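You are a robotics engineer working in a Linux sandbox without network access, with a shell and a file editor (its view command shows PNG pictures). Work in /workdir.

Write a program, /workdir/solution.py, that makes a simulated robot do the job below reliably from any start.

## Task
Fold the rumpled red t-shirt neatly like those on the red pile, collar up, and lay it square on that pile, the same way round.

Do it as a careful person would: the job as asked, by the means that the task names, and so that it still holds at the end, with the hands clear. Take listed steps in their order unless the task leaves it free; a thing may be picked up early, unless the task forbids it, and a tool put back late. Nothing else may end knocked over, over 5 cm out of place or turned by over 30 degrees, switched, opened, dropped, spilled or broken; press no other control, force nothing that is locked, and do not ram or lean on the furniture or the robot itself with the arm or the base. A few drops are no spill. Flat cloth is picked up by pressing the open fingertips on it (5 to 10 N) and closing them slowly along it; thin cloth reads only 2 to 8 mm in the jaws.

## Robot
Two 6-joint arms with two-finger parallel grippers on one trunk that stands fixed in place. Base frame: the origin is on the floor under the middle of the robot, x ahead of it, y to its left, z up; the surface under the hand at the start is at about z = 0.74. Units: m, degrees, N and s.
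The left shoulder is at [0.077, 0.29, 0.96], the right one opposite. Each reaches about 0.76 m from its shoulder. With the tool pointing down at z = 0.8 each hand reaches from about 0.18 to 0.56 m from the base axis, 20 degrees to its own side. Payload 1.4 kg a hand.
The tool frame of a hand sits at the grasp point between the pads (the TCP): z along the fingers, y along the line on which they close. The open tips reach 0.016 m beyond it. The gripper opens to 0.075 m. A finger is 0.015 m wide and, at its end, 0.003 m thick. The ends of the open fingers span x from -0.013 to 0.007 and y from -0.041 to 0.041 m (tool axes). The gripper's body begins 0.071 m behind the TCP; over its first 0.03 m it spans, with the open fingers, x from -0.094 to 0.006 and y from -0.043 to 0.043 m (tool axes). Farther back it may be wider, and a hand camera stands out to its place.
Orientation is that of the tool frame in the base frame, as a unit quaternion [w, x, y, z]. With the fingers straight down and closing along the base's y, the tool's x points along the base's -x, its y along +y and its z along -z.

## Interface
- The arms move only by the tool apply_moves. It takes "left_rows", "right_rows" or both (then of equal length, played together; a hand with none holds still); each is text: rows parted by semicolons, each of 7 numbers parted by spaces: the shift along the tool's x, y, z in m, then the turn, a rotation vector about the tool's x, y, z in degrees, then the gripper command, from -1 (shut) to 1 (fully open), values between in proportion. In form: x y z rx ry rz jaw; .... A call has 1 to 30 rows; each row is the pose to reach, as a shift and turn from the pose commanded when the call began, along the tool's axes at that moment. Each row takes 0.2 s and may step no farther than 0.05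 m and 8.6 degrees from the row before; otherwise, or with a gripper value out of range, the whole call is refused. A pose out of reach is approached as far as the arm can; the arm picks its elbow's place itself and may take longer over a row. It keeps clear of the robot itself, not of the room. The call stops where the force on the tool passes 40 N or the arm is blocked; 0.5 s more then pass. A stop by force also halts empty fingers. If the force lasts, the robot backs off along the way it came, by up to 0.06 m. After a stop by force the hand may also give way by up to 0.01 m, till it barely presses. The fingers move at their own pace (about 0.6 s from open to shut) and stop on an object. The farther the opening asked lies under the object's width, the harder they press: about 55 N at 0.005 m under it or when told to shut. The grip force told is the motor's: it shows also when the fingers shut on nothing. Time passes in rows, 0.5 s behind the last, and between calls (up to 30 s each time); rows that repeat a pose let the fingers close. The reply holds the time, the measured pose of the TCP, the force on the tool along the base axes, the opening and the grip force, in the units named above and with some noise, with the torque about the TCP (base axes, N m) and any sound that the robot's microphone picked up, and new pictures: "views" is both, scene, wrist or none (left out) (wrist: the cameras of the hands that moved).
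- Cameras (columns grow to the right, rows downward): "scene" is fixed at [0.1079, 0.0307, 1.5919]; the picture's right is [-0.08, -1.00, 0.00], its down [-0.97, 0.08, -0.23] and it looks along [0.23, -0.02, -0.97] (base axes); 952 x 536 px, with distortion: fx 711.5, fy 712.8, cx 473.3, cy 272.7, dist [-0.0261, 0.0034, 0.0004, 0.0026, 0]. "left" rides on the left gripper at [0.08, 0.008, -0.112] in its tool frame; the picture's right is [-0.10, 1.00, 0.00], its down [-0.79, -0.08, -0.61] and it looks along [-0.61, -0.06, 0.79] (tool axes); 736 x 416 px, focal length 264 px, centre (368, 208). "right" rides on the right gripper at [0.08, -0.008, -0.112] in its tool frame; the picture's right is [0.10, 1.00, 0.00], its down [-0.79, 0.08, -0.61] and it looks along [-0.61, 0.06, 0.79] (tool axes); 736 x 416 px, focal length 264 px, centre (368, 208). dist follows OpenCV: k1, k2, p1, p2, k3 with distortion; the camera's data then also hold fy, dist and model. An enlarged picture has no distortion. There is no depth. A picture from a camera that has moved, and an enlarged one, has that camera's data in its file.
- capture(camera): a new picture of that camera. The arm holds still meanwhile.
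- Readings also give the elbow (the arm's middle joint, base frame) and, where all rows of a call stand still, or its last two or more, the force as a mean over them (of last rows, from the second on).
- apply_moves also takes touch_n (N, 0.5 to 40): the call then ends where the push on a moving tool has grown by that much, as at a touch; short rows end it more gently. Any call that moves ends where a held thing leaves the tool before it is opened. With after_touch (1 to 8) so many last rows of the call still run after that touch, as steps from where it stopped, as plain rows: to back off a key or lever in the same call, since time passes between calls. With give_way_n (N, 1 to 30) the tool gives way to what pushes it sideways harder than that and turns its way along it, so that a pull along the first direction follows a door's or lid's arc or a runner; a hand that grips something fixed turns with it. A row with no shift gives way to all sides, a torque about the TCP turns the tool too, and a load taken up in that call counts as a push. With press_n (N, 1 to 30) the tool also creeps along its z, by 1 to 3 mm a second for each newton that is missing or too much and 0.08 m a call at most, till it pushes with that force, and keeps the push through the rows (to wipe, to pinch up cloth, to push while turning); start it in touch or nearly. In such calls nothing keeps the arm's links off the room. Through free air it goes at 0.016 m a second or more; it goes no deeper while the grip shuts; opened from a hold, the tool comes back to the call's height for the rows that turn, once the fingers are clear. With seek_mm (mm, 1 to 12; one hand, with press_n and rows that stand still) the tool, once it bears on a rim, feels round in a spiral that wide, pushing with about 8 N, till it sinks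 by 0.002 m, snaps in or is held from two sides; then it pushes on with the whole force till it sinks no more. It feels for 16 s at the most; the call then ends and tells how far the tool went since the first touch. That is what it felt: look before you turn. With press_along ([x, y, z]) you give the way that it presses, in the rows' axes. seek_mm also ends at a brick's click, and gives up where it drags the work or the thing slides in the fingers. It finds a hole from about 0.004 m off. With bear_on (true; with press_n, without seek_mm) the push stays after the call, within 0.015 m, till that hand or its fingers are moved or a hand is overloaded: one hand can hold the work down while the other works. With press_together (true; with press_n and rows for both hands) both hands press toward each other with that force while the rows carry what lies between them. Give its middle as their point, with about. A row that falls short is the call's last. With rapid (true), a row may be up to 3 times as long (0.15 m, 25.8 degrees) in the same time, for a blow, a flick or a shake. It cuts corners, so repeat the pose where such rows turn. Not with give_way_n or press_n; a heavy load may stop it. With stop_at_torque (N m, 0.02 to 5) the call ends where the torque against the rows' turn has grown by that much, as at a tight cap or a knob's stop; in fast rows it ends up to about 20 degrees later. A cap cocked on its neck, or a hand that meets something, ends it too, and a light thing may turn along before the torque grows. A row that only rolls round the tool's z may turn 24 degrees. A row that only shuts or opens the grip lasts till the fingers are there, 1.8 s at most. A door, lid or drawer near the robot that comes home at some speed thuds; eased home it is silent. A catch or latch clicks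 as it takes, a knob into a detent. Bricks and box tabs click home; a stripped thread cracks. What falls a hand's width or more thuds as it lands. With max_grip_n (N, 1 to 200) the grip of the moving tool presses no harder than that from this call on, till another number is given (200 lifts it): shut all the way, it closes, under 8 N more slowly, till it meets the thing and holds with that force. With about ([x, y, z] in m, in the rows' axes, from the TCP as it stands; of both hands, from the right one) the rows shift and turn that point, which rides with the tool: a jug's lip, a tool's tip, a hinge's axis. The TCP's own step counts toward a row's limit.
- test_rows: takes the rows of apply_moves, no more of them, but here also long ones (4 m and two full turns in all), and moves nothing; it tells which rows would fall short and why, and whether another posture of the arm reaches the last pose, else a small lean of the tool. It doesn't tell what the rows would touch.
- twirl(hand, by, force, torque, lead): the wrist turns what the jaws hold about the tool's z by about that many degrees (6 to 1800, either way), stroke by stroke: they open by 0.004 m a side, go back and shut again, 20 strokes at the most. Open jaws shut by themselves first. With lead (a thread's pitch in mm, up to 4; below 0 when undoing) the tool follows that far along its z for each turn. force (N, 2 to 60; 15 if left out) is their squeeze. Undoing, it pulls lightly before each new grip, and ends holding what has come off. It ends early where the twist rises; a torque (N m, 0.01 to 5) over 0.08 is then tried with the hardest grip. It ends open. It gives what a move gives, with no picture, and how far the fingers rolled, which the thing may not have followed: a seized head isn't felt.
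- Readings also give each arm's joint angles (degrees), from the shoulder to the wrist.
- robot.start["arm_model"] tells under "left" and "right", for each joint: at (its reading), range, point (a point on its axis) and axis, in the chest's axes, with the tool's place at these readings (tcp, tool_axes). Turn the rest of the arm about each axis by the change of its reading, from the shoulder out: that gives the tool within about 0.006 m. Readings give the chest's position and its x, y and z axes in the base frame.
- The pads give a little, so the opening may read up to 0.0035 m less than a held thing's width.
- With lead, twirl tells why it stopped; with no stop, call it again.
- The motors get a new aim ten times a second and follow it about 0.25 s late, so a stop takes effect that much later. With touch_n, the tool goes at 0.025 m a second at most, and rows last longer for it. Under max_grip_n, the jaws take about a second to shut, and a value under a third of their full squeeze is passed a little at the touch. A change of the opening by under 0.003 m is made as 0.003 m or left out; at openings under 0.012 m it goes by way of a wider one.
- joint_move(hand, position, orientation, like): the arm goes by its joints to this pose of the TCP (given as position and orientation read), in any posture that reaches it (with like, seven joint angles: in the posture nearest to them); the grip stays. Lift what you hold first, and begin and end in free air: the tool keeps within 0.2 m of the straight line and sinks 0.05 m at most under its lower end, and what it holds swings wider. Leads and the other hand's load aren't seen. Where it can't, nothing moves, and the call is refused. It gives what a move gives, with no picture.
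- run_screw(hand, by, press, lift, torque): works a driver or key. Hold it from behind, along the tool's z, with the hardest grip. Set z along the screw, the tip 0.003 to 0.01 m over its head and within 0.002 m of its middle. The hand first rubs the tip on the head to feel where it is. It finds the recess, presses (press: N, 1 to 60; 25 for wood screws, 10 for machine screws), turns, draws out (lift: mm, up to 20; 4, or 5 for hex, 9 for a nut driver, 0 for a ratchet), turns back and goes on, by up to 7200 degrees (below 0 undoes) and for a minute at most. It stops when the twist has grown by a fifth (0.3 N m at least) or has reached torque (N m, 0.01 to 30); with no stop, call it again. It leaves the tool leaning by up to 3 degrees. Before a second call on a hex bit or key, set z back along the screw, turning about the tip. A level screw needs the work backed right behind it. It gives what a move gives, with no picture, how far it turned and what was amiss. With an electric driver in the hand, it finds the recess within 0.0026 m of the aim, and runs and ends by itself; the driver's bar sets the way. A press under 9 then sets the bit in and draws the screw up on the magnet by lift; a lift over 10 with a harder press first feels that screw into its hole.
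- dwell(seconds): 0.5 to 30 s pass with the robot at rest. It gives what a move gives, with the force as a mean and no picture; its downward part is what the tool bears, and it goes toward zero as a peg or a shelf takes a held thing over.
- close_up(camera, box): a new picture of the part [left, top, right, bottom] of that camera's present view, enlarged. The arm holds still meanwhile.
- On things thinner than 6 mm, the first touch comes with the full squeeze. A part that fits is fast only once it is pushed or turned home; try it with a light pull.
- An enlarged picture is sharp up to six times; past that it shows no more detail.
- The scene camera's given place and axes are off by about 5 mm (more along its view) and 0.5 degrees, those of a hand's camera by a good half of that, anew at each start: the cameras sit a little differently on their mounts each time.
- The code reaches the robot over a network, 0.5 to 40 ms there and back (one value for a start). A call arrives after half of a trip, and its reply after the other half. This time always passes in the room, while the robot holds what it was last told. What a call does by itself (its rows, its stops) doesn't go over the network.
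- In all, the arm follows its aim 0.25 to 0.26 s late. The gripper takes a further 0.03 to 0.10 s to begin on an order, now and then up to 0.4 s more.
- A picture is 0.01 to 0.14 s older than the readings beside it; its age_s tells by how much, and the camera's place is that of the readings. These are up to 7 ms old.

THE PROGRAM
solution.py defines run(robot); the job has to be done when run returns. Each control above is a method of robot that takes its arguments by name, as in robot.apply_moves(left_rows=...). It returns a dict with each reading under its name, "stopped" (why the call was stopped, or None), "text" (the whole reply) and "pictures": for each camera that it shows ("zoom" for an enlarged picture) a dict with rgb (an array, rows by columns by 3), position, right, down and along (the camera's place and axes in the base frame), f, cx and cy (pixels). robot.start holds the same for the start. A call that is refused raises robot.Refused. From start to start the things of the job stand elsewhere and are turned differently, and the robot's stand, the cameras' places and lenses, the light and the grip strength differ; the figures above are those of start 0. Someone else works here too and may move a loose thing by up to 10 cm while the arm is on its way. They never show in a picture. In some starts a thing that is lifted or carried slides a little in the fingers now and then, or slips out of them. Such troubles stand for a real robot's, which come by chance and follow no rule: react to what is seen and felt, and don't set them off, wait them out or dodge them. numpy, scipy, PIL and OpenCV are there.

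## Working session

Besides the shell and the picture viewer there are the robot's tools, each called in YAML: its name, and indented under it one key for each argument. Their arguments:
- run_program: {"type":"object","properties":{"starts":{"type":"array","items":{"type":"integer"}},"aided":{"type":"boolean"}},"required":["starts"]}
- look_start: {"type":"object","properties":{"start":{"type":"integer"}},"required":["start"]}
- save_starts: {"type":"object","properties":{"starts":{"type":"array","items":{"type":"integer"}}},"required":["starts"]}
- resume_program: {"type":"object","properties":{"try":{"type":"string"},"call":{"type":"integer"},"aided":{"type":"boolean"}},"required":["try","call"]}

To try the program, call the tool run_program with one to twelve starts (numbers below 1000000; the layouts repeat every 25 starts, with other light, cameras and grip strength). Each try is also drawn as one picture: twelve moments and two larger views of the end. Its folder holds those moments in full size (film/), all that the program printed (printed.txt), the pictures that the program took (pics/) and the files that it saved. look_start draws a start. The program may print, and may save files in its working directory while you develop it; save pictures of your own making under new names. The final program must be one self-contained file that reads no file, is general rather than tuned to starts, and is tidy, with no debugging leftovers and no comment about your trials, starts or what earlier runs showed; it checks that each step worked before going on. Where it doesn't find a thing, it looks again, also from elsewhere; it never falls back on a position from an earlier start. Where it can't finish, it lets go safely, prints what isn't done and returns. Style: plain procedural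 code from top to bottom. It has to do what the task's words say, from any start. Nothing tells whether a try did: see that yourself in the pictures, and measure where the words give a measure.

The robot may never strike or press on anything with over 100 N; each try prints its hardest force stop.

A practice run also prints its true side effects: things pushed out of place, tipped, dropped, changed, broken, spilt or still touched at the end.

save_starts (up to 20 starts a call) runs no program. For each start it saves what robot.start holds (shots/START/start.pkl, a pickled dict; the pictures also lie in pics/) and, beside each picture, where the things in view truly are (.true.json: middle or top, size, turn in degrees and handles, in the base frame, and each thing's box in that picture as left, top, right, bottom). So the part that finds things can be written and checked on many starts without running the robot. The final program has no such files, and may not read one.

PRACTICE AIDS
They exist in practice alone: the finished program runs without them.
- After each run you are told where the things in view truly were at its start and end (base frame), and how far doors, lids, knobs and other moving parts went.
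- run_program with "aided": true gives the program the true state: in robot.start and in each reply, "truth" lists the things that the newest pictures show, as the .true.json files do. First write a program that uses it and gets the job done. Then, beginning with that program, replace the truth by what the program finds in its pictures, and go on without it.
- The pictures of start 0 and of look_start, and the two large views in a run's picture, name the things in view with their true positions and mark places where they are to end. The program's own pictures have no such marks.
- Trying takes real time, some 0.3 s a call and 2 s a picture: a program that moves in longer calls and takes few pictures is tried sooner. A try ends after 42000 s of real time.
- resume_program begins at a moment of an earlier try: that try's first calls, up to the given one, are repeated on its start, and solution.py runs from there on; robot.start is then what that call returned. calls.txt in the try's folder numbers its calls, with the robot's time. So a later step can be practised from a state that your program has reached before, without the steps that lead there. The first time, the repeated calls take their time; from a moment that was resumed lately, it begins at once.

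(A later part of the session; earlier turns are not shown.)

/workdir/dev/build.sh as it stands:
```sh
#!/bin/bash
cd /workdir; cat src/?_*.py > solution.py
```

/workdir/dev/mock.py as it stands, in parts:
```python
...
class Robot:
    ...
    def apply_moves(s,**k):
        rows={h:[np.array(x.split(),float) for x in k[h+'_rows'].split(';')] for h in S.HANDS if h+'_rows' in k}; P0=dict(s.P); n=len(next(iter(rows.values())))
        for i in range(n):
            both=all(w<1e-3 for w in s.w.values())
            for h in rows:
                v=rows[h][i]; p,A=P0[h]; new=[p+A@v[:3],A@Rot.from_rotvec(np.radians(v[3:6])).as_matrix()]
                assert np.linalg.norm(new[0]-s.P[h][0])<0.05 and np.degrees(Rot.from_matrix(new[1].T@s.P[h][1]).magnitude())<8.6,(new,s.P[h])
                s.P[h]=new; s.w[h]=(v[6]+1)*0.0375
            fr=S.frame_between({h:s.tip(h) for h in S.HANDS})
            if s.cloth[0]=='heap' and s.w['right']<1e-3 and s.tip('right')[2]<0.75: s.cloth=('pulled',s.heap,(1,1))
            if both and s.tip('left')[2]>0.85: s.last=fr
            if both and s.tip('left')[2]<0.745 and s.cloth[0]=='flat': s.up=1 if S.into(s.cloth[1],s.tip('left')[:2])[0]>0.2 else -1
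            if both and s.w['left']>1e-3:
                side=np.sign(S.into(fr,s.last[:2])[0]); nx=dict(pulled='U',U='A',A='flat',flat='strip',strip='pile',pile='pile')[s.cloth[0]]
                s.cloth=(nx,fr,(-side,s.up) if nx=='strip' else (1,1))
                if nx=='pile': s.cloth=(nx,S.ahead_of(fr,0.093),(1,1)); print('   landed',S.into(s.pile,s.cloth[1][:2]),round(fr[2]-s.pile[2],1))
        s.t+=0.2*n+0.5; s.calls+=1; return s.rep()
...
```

```bash
cd /workdir; wc -l src/*; sed -i "s/<0.05 and np.degrees(Rot.from_matrix(new\[1\].T@s.P\[h\]\[1\]).magnitude())<8.6/<0.05*(1+k['rapid']) and np.degrees(Rot.from_matrix(new[1].T@s.P[h][1]).magnitude())<8.6*(1+k['rapid'])/" dev/mock.py
cat > dev/mocks.sh <<'E'
#!/bin/bash
cd /workdir; dev/build.sh; (python3 dev/mock.py $1 > /tmp/o1 2>&1 & python3 dev/mock.py $2 >/tmp/o2 2>&1; wait); cat /tmp/o1 /tmp/o2 | sed 's/array//g; s/  */ /g' | grep -v -E "${3:-XXX}"
E
chmod +x dev/mocks.sh; dev/mocks.sh 0,1,3,5 8,9,12,22,39
```

```text
  101 src/a_head.py
  115 src/b_arm.py
  142 src/c_move.py
  161 src/d_see.py
  176 src/e_find.py
  172 src/f_plan.py
  203 src/g_steps.py
 1070 total
== start 0 pile [ 0.333 -0.297 1. ] heap [0.372 0.009 0. ] off [0.01 0.008 0. ]
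 landed [-0.002 0.003] 1.6
 sim 133.9 calls 57 cpu 2.9
[1|2.7] stance {'right': ([56., 0., 0.])} [(12, 12), (0, 0)]
[1|10.5] stance {'left': ([ 1., -15., -0.])} [(3, 3), (0, 0)]
[1|16.2] plan [ 0.246 -0.111 13.999] -> [ 0.24 -0.26 0. ] side 1 cost 2.1
[2|29.1] SHAKE {'left': ([ 0.216, -0.081]), 'right': ([ 0.479, -0.331])} False
[2|29.1] plan [ 0.348 -0.206 46.386] -> [0.255 0.2 0. ] side 1 cost 0.4
[2|29.1] stance {'left': ([46., -7., -7.]), 'right': ([46., 0., 0.])} [(3, 0), (5, 1), (9, 1), (12, 2)]
[2|49.7] plan [ 0.242 0.2 -2.526] -> [0.57 0.2 0. ] side -1 cost 0.9
[3|49.7] stance {'left': ([-2., -5., 0.]), 'right': ([ -2., -10., 0.])} [(2, 0), (6, 1), (13, 5), (16, 6)]
[3|67.9] SHAKE {'left': ([0.567, 0.327]), 'right': ([0.57, 0.05])} False
[3|67.9] plan [0.568 0.189 0.484] -> [0.255 0.2 0. ] side 1 cost 0.1
[3|67.9] stance {'left': ([ 0., 30., 0.]), 'right': ([15., 39., 11.])} [(5, 3), (59, 55), (64, 55), (207, 107)]
[4|95.5] ONTO PILE [ 0.321 0.216 -85.427] 0.18039010649124038 [ 0.321 -0.302 2.586] [ 0.115 0.11 0.027 -0.058 -0.093 0. 0. 0. -0. 0. ]
[4|95.5] stance {'left': ([ 35., -25., -17.]), 'right': ([140., -23., 19.])} [(36, 31), (33, 28), (68, 66), (75, 74)]
[5|102.2] !! tight left [ 0.44 -0.116 1.021 76. 42.685 -38.606 0. ] -0.002
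[5|102.2] !! tight right [ 0.422 -0.291 1.019 183.926 50.744 49.232 0. ] -0.122
[5|113.8] !! tight left [ 0.318 -0.223 0.883 75.036 16.512 -32.339 0. ] -0.035
[5|123.2] !! tight right [ 0.237 -0.442 0.89 119.286 67.439 -19.201 0.03 ] -0.108
== start 1 pile [ 0.383 -0.247 1. ] heap [ 0.349 0.043 -29.59 ] off [-0.004 0.005 0. ]
 landed [0.002 0.006] 1.2
 sim 107.5 calls 45 cpu 2.9
[5|2.7] stance {'right': ([27., -4., -2.])} [(5, 5), (0, 0)]
[6|10.9] stance {'left': ([-28., -13., 7.])} [(40, 40), (0, 0)]
[6|16.6] plan [ 0.261 -0.013 10.937] -> [ 0.285 0.08 -7.5 ] side 1 cost 0.1
[6|28.3] plan [ 0.445 0.135 54.139] -> [0.615 0.24 7.5 ] side -1 cost 0.3
[6|28.3] stance {'left': ([32., 0., 0.]), 'right': ([32., 34., 21.])} [(3, 1), (72, 69), (7, 3), (76, 71)]
[7|47.5] plan [0.333 0.194 7.289] -> [ 0.255 0.12 -7.5 ] side 1 cost 1.1
[7|47.5] stance {'left': ([8., 0., 0.]), 'right': ([8., 0., 0.])} [(5, 0), (9, 2), (44, 20), (48, 22)]
[8|67.1] plan [ 0.425 0.004 83.196] -> [ 0.435 -0.04 82.5 ] side 1 cost 0.1
[8|67.1] stance {'left': ([ -9., -10., 1.]), 'right': ([-9., 40., -6.])} [(4, 1), (51, 45), (8, 4), (55, 49)]
[9|89.0] ONTO PILE [ 0.427 0.029 -2.926] 0.18048255771883473 [ 0.387 -0.246 2.172] [ 0.115 0.11 0.027 -0.058 -0.093 0. -0. -0. -0. 0. ]
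[9|89.0] stance {'left': ([-93., -1., -20.]), 'right': ([87., 1., 25.])} [(5, 1), (6, 1), (3, 1), (3, 1)]
== start 3 pile [ 0.483 -0.497 1. ] heap [ 0.511 -0.226 -41.652] off [-0.016 -0.002 0. ]
 landed [-0.004 0.05 ] 1.0
 sim 110.8 calls 46 cpu 2.8
[10|2.9] stance {'right': ([14., 0., 0.])} [(43, 43), (0, 0)]
[10|10.5] stance {'left': ([-41., 15., -13.])} [(31, 31), (0, 0)]
[10|17.0] plan [ 0.367 -0.227 -25.123] -> [ 0.345 -0.08 -7.5 ] side 1 cost 0.0
[10|28.7] plan [ 0.498 -0.029 53.714] -> [ 0.645 -0.06 30. ] side -1 cost 0.1
[11|28.7] stance {'left': ([32., 0., 0.]), 'right': ([32., 25., 16.])} [(2, 1), (44, 29), (4, 1), (45, 29)]
[11|47.6] plan [ 0.397 -0.214 29.607] -> [ 0.315 -0.04 7.5 ] side 1 cost 2.6
[11|47.6] stance {'left': ([30., 0., 0.]), 'right': ([30., 0., 0.])} [(6, 0), (17, 2), (8, 0), (19, 2)]
[12|67.0] plan [ 0.486 0.058 -83.476] -> [ 0.465 0.04 -45. ] side 1 cost 0.3
[12|67.0] stance {'left': ([-8., 40., -6.]), 'right': ([7., 0., 0.])} [(3, 2), (20, 4), (75, 73), (190, 90)]
[13|88.3] ONTO PILE [ 0.497 -0.021 40.42 ] 0.18075117617914127 [ 0.501 -0.49 1.998] [ 0.059 0.062 0.023 -0.062 -0.093 0.12 0.12 0.092 0.056 0.048]
[13|88.3] stance {'left': ([-50., 23., -27.]), 'right': ([130., -6., 8.])} [(15, 7), (16, 8), (9, 1), (10, 2)]
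== start 5 pile [ 0.433 -0.397 1. ] heap [ 0.491 -0.148 -9.879] off [-0.004 -0.006 0. ]
 landed [ 0.002 -0.001] 0.9
 sim 108.6 calls 44 cpu 2.9
[14|2.7] stance {'right': ([46., 0., 0.])} [(5, 5), (0, 0)]
[14|10.3] stance {'left': ([-9., 5., -1.])} [(1, 1), (0, 0)]
[15|16.8] plan [ 0.364 -0.232 5.913] -> [ 0.3 -0.04 0. ] side 1 cost 0.0
[15|28.5] plan [ 0.448 0.037 60.909] -> [ 0.63 0. 15. ] side -1 cost 0.3
[15|28.5] stance {'left': ([37., 0., 0.]), 'right': ([37., 24., 18.])} [(2, 1), (29, 19), (15, 1), (42, 19)]
[16|46.3] plan [ 0.354 -0.083 14.567] -> [ 0.27 -0.06 7.5 ] side 1 cost 0.1
[16|46.3] stance {'left': ([15., 0., 0.]), 'right': ([15., 0., 0.])} [(5, 0), (43, 28), (7, 0), (46, 28)]
[17|63.8] plan [ 0.446 0.041 -83.47 ] -> [ 0.465 0.1 -75. ] side 1 cost 0.1
[17|63.8] stance {'left': ([ 7., 40., 5.]), 'right': ([ 7., -10., -1.])} [(3, 1), (8, 4), (61, 55), (83, 75)]
[18|88.5] ONTO PILE [ 0.467 0.031 10.431] 0.17964224760825773 [ 0.44 -0.392 1.923] [ 0.115 0.11 0.027 -0.058 -0.093 0.032 0.028 -0. -0. 0. ]
[18|88.5] stance {'left': ([-80., 3., -15.]), 'right': ([-80., -4., 20.])} [(8, 1), (8, 1), (7, 1), (6, 1)]
== start 8 pile [ 0.433 -0.497 1. ] heap [ 0.408 -0.215 -34.133] off [-0.008 0.007 0. ]
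 landed [-0.005 0.031] 1.5
 sim 108.5 calls 45 cpu 3.0
[1|3.1] stance {'right': ([22., 0., 0.])} [(15, 15), (0, 0)]
[1|10.3] stance {'left': ([-33., 0., -0.])} [(5, 5), (0, 0)]
[1|16.8] plan [ 0.284 -0.264 -6.19 ] -> [ 0.315 -0.02 -7.5 ] side 1 cost 0.0
[2|28.7] plan [ 0.472 0.04 53.87 ] -> [ 0.63 -0.04 15. ] side -1 cost 0.2
[2|28.7] stance {'left': ([32., 0., 0.]), 'right': ([32., 30., 19.])} [(2, 1), (47, 32), (11, 1), (55, 32)]
[3|47.2] plan [ 0.351 -0.122 14.665] -> [ 0.285 -0.06 7.5 ] side 1 cost 0.1
[3|47.2] stance {'left': ([15., 0., 0.]), 'right': ([15., 0., 0.])} [(5, 0), (29, 15), (7, 0), (32, 15)]
[3|65.5] plan [ 0.458 0.042 -83.29 ] -> [ 0.465 0.1 -75. ] side 1 cost 0.1
[4|65.5] stance {'left': ([ 7., 40., 5.]), 'right': ([ 7., -5., -1.])} [(3, 1), (7, 4), (62, 55), (85, 77)]
[4|86.6] ONTO PILE [ 0.463 0.032 10.402] 0.18088517909099971 [ 0.438 -0.503 2.458] [ 0.115 0.106 0.027 -0.058 -0.093 0.116 0.108 0.06 0.032 0.028]
[5|86.6] stance {'left': ([-80., 3., -15.]), 'right': ([-80., -4., 20.])} [(10, 1), (10, 1), (9, 1), (9, 1)]
== start 9 pile [ 0.658 0.026 46. ] heap [ 0.493 0.259 14.491] off [0.003 0.002 0. ]
 sim 124.4 calls 50 cpu 3.1
[6|3.3] stance {'right': ([71., 12., 33.])} [(50, 50), (1, 1)]
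[6|12.5] stance {'left': ([16., 0., 0.])} [(4, 4), (0, 0)]
[6|17.4] plan [ 0.406 0.115 30.105] -> [ 0.315 0.32 -37.5 ] side 1 cost 11.2
[6|30.9] plan [ 0.473 0.292 22.856] -> [ 0.72 0.06 -15. ] side -1 cost 5.0
[6|30.9] stance {'left': ([14., 0., 0.]), 'right': ([29., 35., 19.])} [(6, 2), (80, 75), (15, 9), (182, 82)]
[7|50.4] SHAKE {'left': ([0.475, 0.26 ]), 'right': ([ 0.549, -0.06 ])} False
[7|50.4] plan [ 0.512 0.1 13.052] -> [ 0.36 0.34 -37.5 ] side 1 cost 1.0
[7|50.4] stance {'left': ([13., 0., 0.]), 'right': ([13., 19., 5.])} [(4, 0), (14, 11), (9, 5), (20, 16)]
[8|72.4] plan [ 0.356 0.333 -37.609] -> [ 0.255 0.28 -22.5 ] side 1 cost 46.4
[8|72.4] stance {'left': ([-38., 0., -0.]), 'right': ([127., -21., 28.])} [(8, 3), (7, 2), (10, 4), (9, 2)]
[9|99.5] ONTO PILE [ 0.333 0.295 -107.228] 0.1759532930458828 [ 0.655 0.023 47.353] [ 0.091 0.094 0.027 -0.058 -0.093 0.08 0.084 0. -0. 0. ]
[9|99.5] stance {'left': ([118., 5., -9.]), 'right': ([28., 35., 19.])} [(82, 71), (185, 85), (80, 75), (192, 92)]
[9|109.8] ONTO PILE [ 0.333 0.295 -107.228] 0.1759532930458828 [ 0.655 0.023 47.353] [ 0.091 0.094 0.027 -0.058 -0.093 0.08 0.084 0. -0. 0. ]
[9|109.8] stance {'left': ([118., 5., -9.]), 'right': ([28., 35., 19.])} [(82, 71), (185, 85), (80, 75), (192, 92)]
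[10|120.1] ONTO PILE [ 0.333 0.295 -107.228] 0.1759532930458828 [ 0.655 0.023 47.353] [ 0.091 0.094 0.027 -0.058 -0.093 0.08 0.084 0. -0. 0. ]
[10|120.1] stance {'left': ([118., 5., -9.]), 'right': ([28., 35., 19.])} [(82, 71), (185, 85), (80, 75), (192, 92)]
== start 12 pile [ 0.433 -0.197 1. ] heap [ 0.411 0.108 -46.397] off [-0.005 -0.011 0. ]
 landed [ 0.003 -0.004] 1.0
 sim 109.5 calls 43 cpu 2.9
[11|2.7] stance {'right': ([10., 10., 2.])} [(1, 1), (0, 0)]
[11|11.5] stance {'left': ([-45., 0., -0.])} [(2, 2), (0, 0)]
[11|16.4] plan [ 0.296 0.098 -10.729] -> [ 0.315 0.16 -22.5 ] side 1 cost 0.1
[11|29.1] plan [ 0.484 0.172 38.656] -> [0.645 0.2 7.5 ] side -1 cost 0.1
[12|29.1] stance {'left': ([23., 0., 0.]), 'right': ([23., 32., 14.])} [(3, 1), (51, 48), (13, 6), (61, 53)]
[12|47.7] plan [0.363 0.154 7.126] -> [ 0.285 -0.2 22.5 ] side 1 cost 1.4
[12|47.7] stance {'left': ([8., 0., 0.]), 'right': ([8., 0., 0.])} [(5, 0), (11, 2), (14, 9), (20, 11)]
[13|66.0] SHAKE {'left': ([0.519, 0.075]), 'right': ([ 0.347, -0.337])} False
[13|66.0] plan [ 0.433 -0.131 -22.627] -> [ 0.33 0.24 -7.5 ] side 1 cost 0.0
[13|66.0] stance {'left': ([-23., 9., -4.]), 'right': ([-23., 0., -0.])} [(4, 0), (12, 7), (54, 47), (62, 54)]
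[14|88.8] ONTO PILE [ 0.396 0.214 77.807] 0.18121073299264648 [ 0.439 -0.189 1.979] [ 0.115 0.11 0.027 -0.058 -0.093 -0. 0. -0. -0. 0. ]
[14|88.8] stance {'left': ([-42., 22., -20.]), 'right': ([33., 34., 22.])} [(225, 125), (25, 21), (208, 108), (11, 9)]
== start 22 pile [ 0.587 0.026 46. ] heap [ 0.375 0.265 21.552] off [0.008 0.01 0. ]
 sim 122.4 calls 52 cpu 2.9
[15|3.1] stance {'right': ([78., 3., 15.])} [(5, 5), (0, 0)]
[15|11.9] stance {'left': ([ 23., -14., -6.])} [(16, 16), (0, 0)]
[16|17.0] plan [ 0.302 0.105 36.909] -> [ 0.375 0.16 -45. ] side 1 cost 5.0
[16|31.9] SHAKE {'left': ([0.6 , 0.191]), 'right': ([0.251, 0.032])} False
[16|31.9] plan [ 0.425 0.112 -65.429] -> [ 0.63 -0.02 -37.5 ] side -1 cost 1.7
[16|31.9] stance {'left': ([-65., 10., -23.]), 'right': ([115., -2., 5.])} [(4, 1), (4, 1), (13, 8), (12, 7)]
[17|47.9] !! tight left [ 0.626 0.433 0.89 -39.025 88.878 4.721 0.03 ] -0.015
[17|53.0] SHAKE {'left': ([0.476, 0.259]), 'right': ([ 0.551, -0.152])} False
[17|53.0] plan [ 0.513 0.054 10.392] -> [ 0.66 0.04 -22.5 ] side -1 cost 1.8
[17|53.0] stance {'left': ([10., 0., 0.]), 'right': ([10., 15., 3.])} [(2, 0), (38, 35), (12, 6), (47, 41)]
[17|66.0] !! tight left [ 0.594 0.472 0.89 -27.744 90.599 11.732 0.03 ] -0.02
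[18|70.7] SHAKE {'left': ([0.703, 0.158]), 'right': ([ 0.652, -0.12 ])} False
[18|70.7] plan [ 0.677 0.019 -10.441] -> [ 0.39 0.26 -52.5 ] side 1 cost 1.3
[18|70.7] stance {'left': ([-10., 39., -7.]), 'right': ([-10., 39., -7.])} [(26, 23), (79, 75), (83, 78), (251, 151)]
[18|99.1] ONTO PILE [ 0.442 0.22 -137.945] 0.18068215660333914 [ 0.585 0.013 46.688] [ 0.115 0.11 0.027 -0.058 -0.093 -0. 0. -0. -0. -0. ]
[18|99.1] stance {'left': ([-93., -1., -20.]), 'right': ([87., 2., 40.])} [(225, 125), (191, 91), (240, 140), (206, 106)]
[19|108.8] ONTO PILE [ 0.442 0.22 -137.945] 0.18068215660333914 [ 0.585 0.013 46.688] [ 0.115 0.11 0.027 -0.058 -0.093 -0. 0. -0. -0. -0. ]
[19|108.8] stance {'left': ([-93., -1., -20.]), 'right': ([87., 2., 40.])} [(225, 125), (191, 91), (240, 140), (206, 106)]
[19|118.5] ONTO PILE [ 0.442 0.22 -137.945] 0.18068215660333914 [ 0.585 0.013 46.688] [ 0.115 0.11 0.027 -0.058 -0.093 -0. 0. -0. -0. -0. ]
[19|118.5] stance {'left': ([-93., -1., -20.]), 'right': ([87., 2., 40.])} [(225, 125), (191, 91), (240, 140), (206, 106)]
== start 39 pile [ 0.658 0.026 46. ] heap [ 0.464 0.276 15.045] off [0.003 0.015 0. ]
 sim 150.5 calls 57 cpu 3.7
[20|5.8] search [ 0.455 -0.05 ] None
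[20|11.8] search [0.668 0.038] [ 0.649 0.029 45.026]
[20|18.2] stance {'right': ([71., 10., 28.])} [(20, 20), (1, 1)]
[21|27.0] stance {'left': ([16., 0., 0.])} [(5, 5), (0, 0)]
[21|31.9] plan [ 0.377 0.121 29.923] -> [ 0.375 0.26 -60. ] side 1 cost 10.8
[21|48.9] filled in left [0.411 0.04 ] [-0.004 -0.015 -0. ] [0.1 0.6 0.5] 0.9
[21|48.9] plan [ 0.511 0.166 -0.003] -> [0.555 0.32 0. ] side -1 cost 6.9
[21|48.9] stance {'left': ([-0., 0., -0.]), 'right': ([-0., 15., -0.])} [(9, 0), (12, 2), (27, 16), (30, 18)]
[22|68.3] plan [ 0.269 0.313 -0.405] -> [ 0.24 0.26 -15. ] side 1 cost 45.7
[22|68.3] stance {'left': ([0., 0., 0.]), 'right': ([-45., -4., 4.])} [(10, 5), (11, 6), (15, 7), (16, 8)]
[23|92.6] filled in left [0.432 0.044] [-0.003 -0.016 0. ] [0.1 0.7 0.4] 0.85
[23|92.6] plan [ 0.241 0.264 -15.125] -> [ 0.24 0.26 -15. ] side 1 cost 45.7
[23|92.6] stance {'left': ([-16., 0., -0.]), 'right': ([-16., -19., 5.])} [(5, 0), (7, 1), (10, 3), (12, 4)]
[24|122.6] ONTO PILE [ 0.311 0.279 -98.95 ] 0.1779263550998914 [ 0.652 0.011 45.026] [ 0.095 0.09 0.027 -0.058 -0.093 0.092 0.064 0. -0. -0. ]
[24|122.6] stance {'left': ([-39., 16., -13.]), 'right': ([21., 37., 14.])} [(75, 66), (83, 75), (83, 78), (215, 115)]
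[24|134.4] ONTO PILE [ 0.311 0.279 -98.95 ] 0.1779263550998914 [ 0.652 0.011 45.026] [ 0.095 0.09 0.027 -0.058 -0.093 0.092 0.064 0. -0. -0. ]
[25|134.4] stance {'left': ([-39., 16., -13.]), 'right': ([21., 37., 14.])} [(75, 66), (83, 75), (83, 78), (215, 115)]
[25|146.2] ONTO PILE [ 0.311 0.279 -98.95 ] 0.1779263550998914 [ 0.652 0.011 45.026] [ 0.095 0.09 0.027 -0.058 -0.093 0.092 0.064 0. -0. -0. ]
[25|146.2] stance {'left': ([-39., 16., -13.]), 'right': ([21., 37., 14.])} [(75, 66), (83, 75), (83, 78), (215, 115)]
```

```bash
cd /workdir; ls; ls src dev; wc -l src/*; cat src/a_head* src/b_arm* src/c_move*
```

```text
dev
pics
runs
shots
solution.py
src
start0
dev:
__pycache__
build.sh
dry.py
ed.py
last.sh
lib.py
mock.py
mocks.sh
motion.py
sheet.py
u.py
z.py

src:
a_head.py
b_arm.py
c_move.py
d_see.py
e_find.py
f_plan.py
g_steps.py
  101 src/a_head.py
  115 src/b_arm.py
  142 src/c_move.py
  161 src/d_see.py
  176 src/e_find.py
  172 src/f_plan.py
  203 src/g_steps.py
 1070 total
"""Folds the rumpled t-shirt like those on the pile and lays it on that pile.

The shirt is opened and smoothed by hanging it from both hands and drawing it onto the table: by its
cuffs, then by its hem. Hung from one fold line and laid down to and fro, it becomes a strip with
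both sides turned under. Lifted across its middle, the strip doubles, and so it is laid on the pile.
Every step is chosen from a fresh look at the shirt, so a step that fails is made good.
"""
import cv2
import numpy as np
from scipy.spatial import cKDTree
from scipy.spatial.transform import Rotation

# The robot. A pose is: fingertip x, y, z, yaw, lean toward x, lean toward y, opening.
HANDS = ("left", "right")
SIDE = {"left": 1, "right": -1}
BASE = {"left": np.array([0.06, 0.3, 0.96]), "right": np.array([0.06, -0.3, 0.96])}
JOINT_LOW = np.array([-148, -88, 20, -88, 2, -118])
JOINT_HIGH = np.array([173, 118, 175, 88, 178, 118])
RADII = np.array([0.015, 0.035, 0.06, 0.025, 0.04, 0.04, 0.05, 0.045, 0.055, 0.065, 0.05])
TIP = 0.017
EMPTY_JAWS = 0.0012
PARKS = {"left": (0.2, 0.56), "right": (0.14, -0.58)}
TURNS = np.arange(-45, 46, 15.0)
LEANS = np.array([(x, y) for x in range(-80, 81, 10) for y in range(-80, 81, 10) if np.hypot(x, y) < 87], float)

# The table and the shirts. Places on a shirt are reckoned from the hull of its printed boat.
TABLE = 0.74
TABLE_SIZE = np.array([0.55, 0.9])
PILE_TO_TABLE_MIDDLE = (0.06, 0.3)
PILE_HEIGHT = 0.042
FOLDED_SIZE = np.array([0.229, 0.189])
HULL_TO_MIDDLE = 0.08
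PRINT_AREA = 0.0036

# Ways to lay down cloth that hangs from both hands, reckoned from where the hands end: (toward the
# cloth, to the left). A path's places are: toward the cloth, height, and how much higher one hand is.
BY_CORNERS = {"span": 0.37, "path": [(0.325, 0.4, 0.04), (0.28, 0.32, 0.04), (0.1, 0.125, 0.02), (0, 0.03, -0.02)],
              "covers": [(-0.03, 0.2), (-0.01, -0.18), (0.1, -0.18), (0.22, 0.19), (0.22, -0.1), (0.35, 0)]}
BY_CUFFS = {"span": 0.42, "path": [(0.33, 0.36, 0), (0.31, 0.29, 0), (0.08, 0.09, 0), (0, 0.02, 0)],
            "covers": [(q, k * t) for q, t in ((-0.06, 0.05), (-0.04, 0.21), (0.05, 0.22), (0.17, 0.16), (0.3, 0.15)) for k in (1, -1)]}
BY_HEM = {"span": 0.29, "path": [(0.405, 0.44, 0), (0.385, 0.395, 0), (0.19, 0.21, 0), (0.05, 0.06, 0), (0, 0.012, 0)],
          "covers": [(q, k * t) for q, t in ((0, 0.14), (0.12, 0.16), (0.25, 0.2), (0.35, 0.18), (0.4, 0.06)) for k in (1, -1)]}
TO_AND_FRO = {"span": 0.38, "path": [(-0.005, 0.345, 0), (0.18, 0.167, 0.03), (0.16, 0.155, 0.03), (0.035, 0.045, 0), (0, 0.018, 0)],
              "covers": [(q, t) for q in (-0.02, 0.18) for t in (-0.22, -0.1, 0, 0.1, 0.22)]}
ONTO_PILE = [(0.115, 0.275), (0.11, 0.24), (0.027, 0.18), (-0.058, 0.095), (-0.093, 0.06)]

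# Charts are views from straight above, in which each cell holds what is seen there.
CELL = 0.002
GRID = np.stack(np.meshgrid(np.arange(0.1, 0.95, CELL), np.arange(-0.8, 0.8, CELL), indexing="ij"), -1)
UNSEEN, OTHER, BLUE, PALE, RED = range(5)

state = {}
import os, re, time, pickle  # dbg
np.set_printoptions(precision=3, suppress=True, linewidth=200)  # dbg
T0 = time.time()  # dbg
def dbg(*a): print(f"[{time.time()-T0:.0f}|{state['reply'].get('time_s')}]", *a, file=open("log.txt", "a"))  # dbg
def which(): return int(re.search(r"start(\d+)", os.getcwd()).group(1))  # dbg
def keep(name, **k): state["kept"] = state.get("kept", 0) + 1; pickle.dump(dict(k, state={a: b for a, b in state.items() if a != "robot"}), open(f"k{state['kept']:02d}_{name}.pkl", "wb"))  # dbg


# ---------------------------------------------------------------- plane geometry

def unit(v):
    v = np.asarray(v, float)
    return v / (length(v)[..., None] + 1e-12)


def length(v):
    return np.sqrt(np.einsum("...i,...i", v, v))


def way(angle):
    return np.stack([np.cos(np.radians(angle)), np.sin(np.radians(angle))], -1)


def heading(v):
    return np.degrees(np.arctan2(v[..., 1], v[..., 0]))


def wrap(angle, period=360):
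    return (angle + period / 2) % period - period / 2


def into(frame, points):
    """Points as (ahead, to the left) in a frame, which is (x, y, heading)."""
    return (points - frame[:2]) @ way([frame[2], frame[2] + 90]).T


def out_of(frame, points):
    return frame[:2] + np.asarray(points) @ way([frame[2], frame[2] + 90])


def inside(frame, size, points):
    """How far the points lie inside the rectangle of that size around the frame."""
    margins = size / 2 - np.abs(into(frame, points))
    return np.minimum(margins[..., 0], margins[..., 1])


def bearing(hand, point):
    return heading(point[..., :2] - BASE[hand][:2])


# ---------------------------------------------------------------- the arms' postures

def tool_axes(poses):
    angles = np.radians(np.atleast_2d(poses)[:, 3:6])
    zero = np.zeros(len(angles))
    lean = Rotation.from_rotvec(np.c_[angles[:, 2], -angles[:, 1], zero])
    yaw = Rotation.from_rotvec(np.c_[zero, zero, angles[:, 0]])
    return lean.as_matrix() @ yaw.as_matrix() * [-1, 1, -1]


def measured(hand):
    reply = state["reply"]
    axes = Rotation.from_quat(np.roll(reply[hand + "_orientation"], -1)).as_matrix()
    lean = unit(axes[:2, 2]) * np.degrees(np.arccos(np.clip(-axes[2, 2], -1, 1)))
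    pose = np.r_[reply[hand + "_position"] + TIP * axes[:, 2], 0, lean, reply[hand + "_width"]]
    yaw = -heading((tool_axes(pose)[0].T @ axes)[:, 0])
    pose[3] = bearing(hand, pose) + wrap(yaw - bearing(hand, pose))
    return pose


def arm_shape(hand, poses):
    """The room left in the joints, as a length, and the centres of balls that cover hand and arm."""
    poses = np.atleast_2d(poses)
    axes, tip, up = tool_axes(poses), poses[:, :3], np.array([0, 0, 1.0])
    wrist = tip - axes @ [0.044, 0, 0.1665 + TIP]
    out = unit((wrist - BASE[hand]) * [1, 1, 0])
    across = np.cross(up, out)
    pitch = np.arctan2((axes[:, :, 2] * out).sum(1), axes[:, 2, 2]) % (2 * np.pi)
    link = out * np.sin(pitch)[:, None] + up * np.cos(pitch)[:, None]
    motor = np.cross(link, across)
    shoulder, knuckle = BASE[hand] + 0.02 * out, wrist - 0.0738 * link
    span = length(knuckle - shoulder)
    bend = np.arccos(np.clip((span**2 - 0.264**2 - 0.2522**2) / (2 * 0.264 * 0.2522), -1, 1))
    swing = np.arctan2(((knuckle - shoulder) * out).sum(1), knuckle[:, 2] - shoulder[:, 2])
    swing -= np.arctan2(0.2522 * np.sin(bend), 0.264 + 0.2522 * np.cos(bend))
    elbow = shoulder + 0.264 * (out * np.sin(swing)[:, None] + up * np.cos(swing)[:, None])
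    roll = np.arctan2(-(axes[:, :, 1] * motor).sum(1), -(axes[:, :, 0] * motor).sum(1))
    joints = np.degrees(np.c_[-SIDE[hand] * np.arctan2(out[:, 1], out[:, 0]), swing, bend + 0.24,
                              pitch - swing - bend - 0.24, np.arccos((axes[:, :, 2] * across).sum(1)), roll])
    slack = np.minimum(np.minimum(joints - JOINT_LOW, JOINT_HIGH - joints).min(1) / 500, 0.512 - span)
    balls = [tip + axes @ p for p in ([0, 0, -0.015], [-0.02, 0, -0.06], [-0.044, 0, -0.105], [0.08, 0, -0.133])]
    balls += [wrist, wrist + 0.062 * motor] + [knuckle + k * (elbow - knuckle) for k in (0, 0.33, 0.66, 1)]
    return slack, np.stack(balls + [(elbow + shoulder) / 2], 1)


def from_wall(points):
    """How far points lie before the wall behind the table. Till the table is found, the arms stay near."""
    if "table" not in state:
        return 0.62 - points[..., 0]
    return TABLE_SIZE[0] / 2 - (points[..., :2] - state["table"][:2]) @ way(state["table"][2])


def clearance(hand, poses):
    """How far each pose is from a joint's end, the wall, the table and the robot's own body."""
    slack, balls = arm_shape(hand, poses)
    wall = from_wall(balls) - RADII - 0.015
    trunk = length(np.maximum(np.abs(balls) - [0.163, 0.42, 0.85], 0)) - RADII
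    table = balls[:, 2:, 2] - TABLE - RADII[2:] * 0.8
    post = balls[:, :6] - BASE[hand]
    post[..., 2] = np.maximum(post[..., 2] - 0.2, 0)
    post = length(post) - RADII[:6] - 0.055
    return np.minimum(slack, np.concatenate([wall, trunk, table, post], 1).min(1))


def arms_apart(left, right):
    """The gaps between two arms, given as their balls."""
    return (length(left[..., :, None, :] - right[..., None, :, :]) - RADII - RADII[:, None]).min((-2, -1))


def leaned(hand, poses, room=0.004):
    """The poses, each with the least further lean that makes it reachable."""
    further = np.arange(-60, 96, 5.0)
    tries = np.repeat(poses[:, None], len(further), 1)
    tries[..., 4:6] += further[:, None] * way(bearing(hand, poses))[:, None]
    found = clearance(hand, tries.reshape(-1, 7)).reshape(len(poses), -1)
    return tries[np.arange(len(poses)), np.argmax(np.minimum(found, room) - np.abs(further) * 2e-5, 1)]


def postures(hand, wish, level, before):
    """Poses at the wished fingertip place, with their costs. Level ones set both fingertips down at once."""
    usual = bearing(hand, wish) if before is None else before[hand][3]
    wish = np.r_[wish[:3], usual + wrap(wish[3] - usual), wish[4:]]
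    yaws = wish[3] + TURNS
    leans = np.arange(-35, 41, 5.0)[:, None] * way(yaws)[:, None] if level else np.tile(LEANS, (len(yaws), 1, 1))
    poses = np.tile(wish, (*leans.shape[:2], 1))
    poses[..., 3], poses[..., 4:6] = yaws[:, None], leans
    poses = poses.reshape(-1, 7)
    cost = length((poses - wish)[:, 3:6] / [20, 35, 35]) ** 2 + np.maximum(0.015 - clearance(hand, poses), 0) * 1500
    cost += np.maximum(np.abs(poses[:, 3] - bearing(hand, wish)) - 120, 0)
    if before is not None:
        cost += length((poses - before[hand])[:, 4:6] / 70) ** 2
    best = np.argsort(cost)[:70]
    return poses[best], cost[best]


def stance(wishes, level=False, before=None):
    """Reachable poses for one hand or both, as like the wished ones as may be, and how awkward they are."""
    found = {hand: postures(hand, wish, level, before) for hand, wish in wishes.items()}
    if len(found) == 1:
        return {hand: poses[0] for hand, (poses, _) in found.items()}, min(cost[0] for _, cost in found.values())
    (left, left_cost), (right, right_cost) = found["left"], found["right"]
    gap = arms_apart(arm_shape("left", left)[1][:, None], arm_shape("right", right)[1])
    cost = left_cost[:, None] + right_cost + np.maximum(0.015 - gap, 0) * 1500
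    i, j = np.unravel_index(np.argmin(cost), cost.shape)
    return {"left": left[i], "right": right[j]}, cost[i, j]


def stances(all_wishes):
    """The legs of a move through these wishes, with postures that follow smoothly on one another."""
    legs = [present()]
    for wishes in all_wishes:
        legs.append(dict(stance(wishes, before=legs[-1])[0], step=0.04))
    return legs[1:]


# ---------------------------------------------------------------- moving

def play(paths, rapid=False):
    """Sends the hands along their paths, a pose a row. Tells whether they got to the end."""
    for hand, path in paths.items():  # dbg
        if clearance(hand, path).min() < 0: dbg("!! tight", hand, path[clearance(hand, path).argmin()], clearance(hand, path).min().round(3))  # dbg
    if least_gap(paths) < 0.003: dbg("!! arms", least_gap(paths).round(3))  # dbg
    for first in range(0, len(next(iter(paths.values()))), 30):
        rows = {}
        for hand, path in paths.items():
            part = np.vstack([state[hand], path[first:first + 30]])
            axes = tool_axes(part)
            tcp = part[:, :3] - TIP * axes[:, :, 2]
            turn = np.degrees(Rotation.from_matrix(axes[0].T @ axes).as_rotvec())
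            numbers = np.c_[(tcp - tcp[0]) @ axes[0], turn, np.clip(part[:, 6] / 0.0375 - 1, -1, 1)]
            rows[hand + "_rows"] = ";".join(" ".join(f"{v:.5f}" for v in row) for row in numbers[1:])
        reply = state["reply"] = state["robot"].apply_moves(rapid=rapid, **rows)
        cut_short = reply["stopped"] or "out of reach" in reply["text"]
        for hand, path in paths.items():
            end = path[first:first + 30][-1]
            state[hand] = np.r_[measured(hand)[:6], state[hand][6]] if cut_short else end
        dbg("   ", *[f"|{h[0]} {measured(h)[:3]} {measured(h)[3:6].round()} e={((measured(h) - state[h])[:3] * 1000).round()} F={reply[h + '_contact_force']} w={reply[h + '_width']}" for h in paths], [l for l in reply["text"].split("\n") if l and not l.startswith(("time_s", "left_", "right_", "chest", "left joints", "right joints"))] or "")  # dbg
        if cut_short:
            return False
    return True


def route(legs):
    """Cuts legs into rows. A leg maps hands to their next poses, and may give the "step" of a row."""
    paths = {hand: [state[hand]] for hand in HANDS if any(hand in leg for leg in legs)}
    limits = []
    for leg in legs:
        step = leg.get("step", 0.044)
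        turn = 7.5 * max(step / 0.044, 1)
        ways = {hand: leg.get(hand, path[-1]) - path[-1] for hand, path in paths.items()}
        count = int(max(max(length(w[:3]) / step, length(w[3:6]) / turn) for w in ways.values()) + 0.99) or 1
        limits += [1.1 * turn] * count
        for hand, path in paths.items():
            path.extend(leaned(hand, path[-1] + np.outer(np.arange(1, count + 1) / count, ways[hand])))
    turns = [Rotation.from_matrix(tool_axes(path)) for path in paths.values()]
    parts = (np.degrees(np.max([(t[:-1].inv() * t[1:]).magnitude() for t in turns], 0)) // limits + 1).astype(int)
    times = np.concatenate([k + np.arange(1, n + 1) / n for k, n in enumerate(parts)])
    return {hand: np.stack([np.interp(times, np.arange(len(path)), column) for column in np.transpose(path)], 1)
            for hand, path in paths.items()}


def least_gap(paths):
    return arms_apart(*[arm_shape(hand, paths.get(hand, state[hand]))[1] for hand in HANDS]).min()


def move(*legs):
    return play(route(legs))


def pose_at(point, height, yaw, opening=0.0, lean=(0, 0)):
    """A pose over a place on the charts, which lie a little off from where the hands reckon they are."""
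    return np.r_[point + state["offset"], TABLE + height, yaw, lean, opening]


def raised(poses, by, opening=None):
    return {hand: np.r_[p[:2], p[2] + by, p[3:6], p[6] if opening is None else opening] for hand, p in poses.items()}


def present(hands=HANDS):
    return {hand: state[hand] for hand in hands}


def travel(goals, first=()):
    """Swings empty hands round their shoulders to the goals, clear above all that lies on the table."""
    legs = [{} for _ in range(4)]
    for hand, goal in goals.items():
        ends = np.array([first[-1].get(hand, state[hand]) if first else state[hand], goal])
        radii, angles = length(ends[:, :2] - BASE[hand][:2]), bearing(hand, ends)
        far = length(ends[1, :2] - ends[0, :2]) > 0.06
        for leg, share, least in zip(legs, (0, 0.33, 0.67, 1), (0.1, 0.15, 0.15, 0.1)):
            blend = np.array([1 - share, share])
            leg[hand] = blend @ ends
            leg[hand][:3] = *(BASE[hand][:2] + blend @ radii * way(blend @ angles)), max(leg[hand][2], TABLE + least * far)
    found = []
    for order in ([HANDS], [["left"], ["right"]], [["right"], ["left"]])[:2 * len(goals) - 1]:
        swing = [dict({h: leg[h] for h in hands if h in leg}, step=0.075) for hands in order for leg in legs]
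        found.append(route([*first, *swing, goals]))
        if least_gap(found[-1]) > 0.003:
            break
    return play(max(found, key=lambda paths: round(least_gap(paths), 3)), rapid=True)


def park(first=()):
    """Takes both arms out of the scene camera's view of the table."""
    goals = {}
    for hand in HANDS:
        place = np.array(PARKS[hand])
        if length(state[hand][:2] - place) > 0.02:
            roll = np.clip(state[hand][3] - bearing(hand, place), -70, 70)
            goals[hand] = np.r_[place, TABLE + 0.22, bearing(hand, place) + roll, 0, 0, 0.035]
    if goals and not travel(goals, first):
        for hand in goals:
            travel({hand: goals[hand]})
    for hand in goals:
        if length((measured(hand) - state[hand])[:6] / [1, 1, 1, 300, 300, 300]) > 0.007:
            dbg("!! resync", hand, measured(hand) - state[hand])  # dbg
            state[hand] = np.r_[measured(hand)[:6], state[hand][6]]


def let_go():
    """Opens the fingers a little where they are, draws them out of the cloth and parks the arms."""
    shut = present([hand for hand in HANDS if state[hand][6] == 0])
    park([raised(shut, by, 0.028) for by in (0.003, 0.006, 0.05) if shut])


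def holds(hand):
    return state[hand][6] == 0 and EMPTY_JAWS < state["reply"][hand + "_width"] < 0.02


def pinch(goals):
    """Presses the open fingertips on the cloth at the goals and shuts them along it."""
    if not move(raised(goals, 0.05), raised(goals, 0.02), dict(raised(goals, -0.001), step=0.0055)):
        return
    for _ in range(5):
        pushes = {h: state["reply"][h + "_contact_force"][2] + 1500 * (measured(h) - state[h])[2] for h in goals}
        light = [hand for hand in goals if pushes[hand] < 9]
        if not light or not move(raised(present(light), -0.003)):
            break
    shut = raised(present(goals), -0.001, 0)
    for pose in shut.values():
        pose[:2] -= 0.002 * way(pose[3])
    move(shut, shut, raised(shut, 0.002))
    if any(state["reply"][hand + "_width"] > 0.009 for hand in goals):
        move(present(goals))


def tauten(most):
    """Draws the hands apart till the cloth between them holds them back, and gives their distance."""
    while True:
        across = (state["left"] - state["right"])[:3]
        span = length((measured("left") - measured("right"))[:3])
        if length(across) - span > 0.009 or length(across) > most:
            return span
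        if not move({hand: state[hand] + np.r_[SIDE[hand] * 0.01 * unit(across), 0, 0, 0, 0] for hand in HANDS}):
            return span
```

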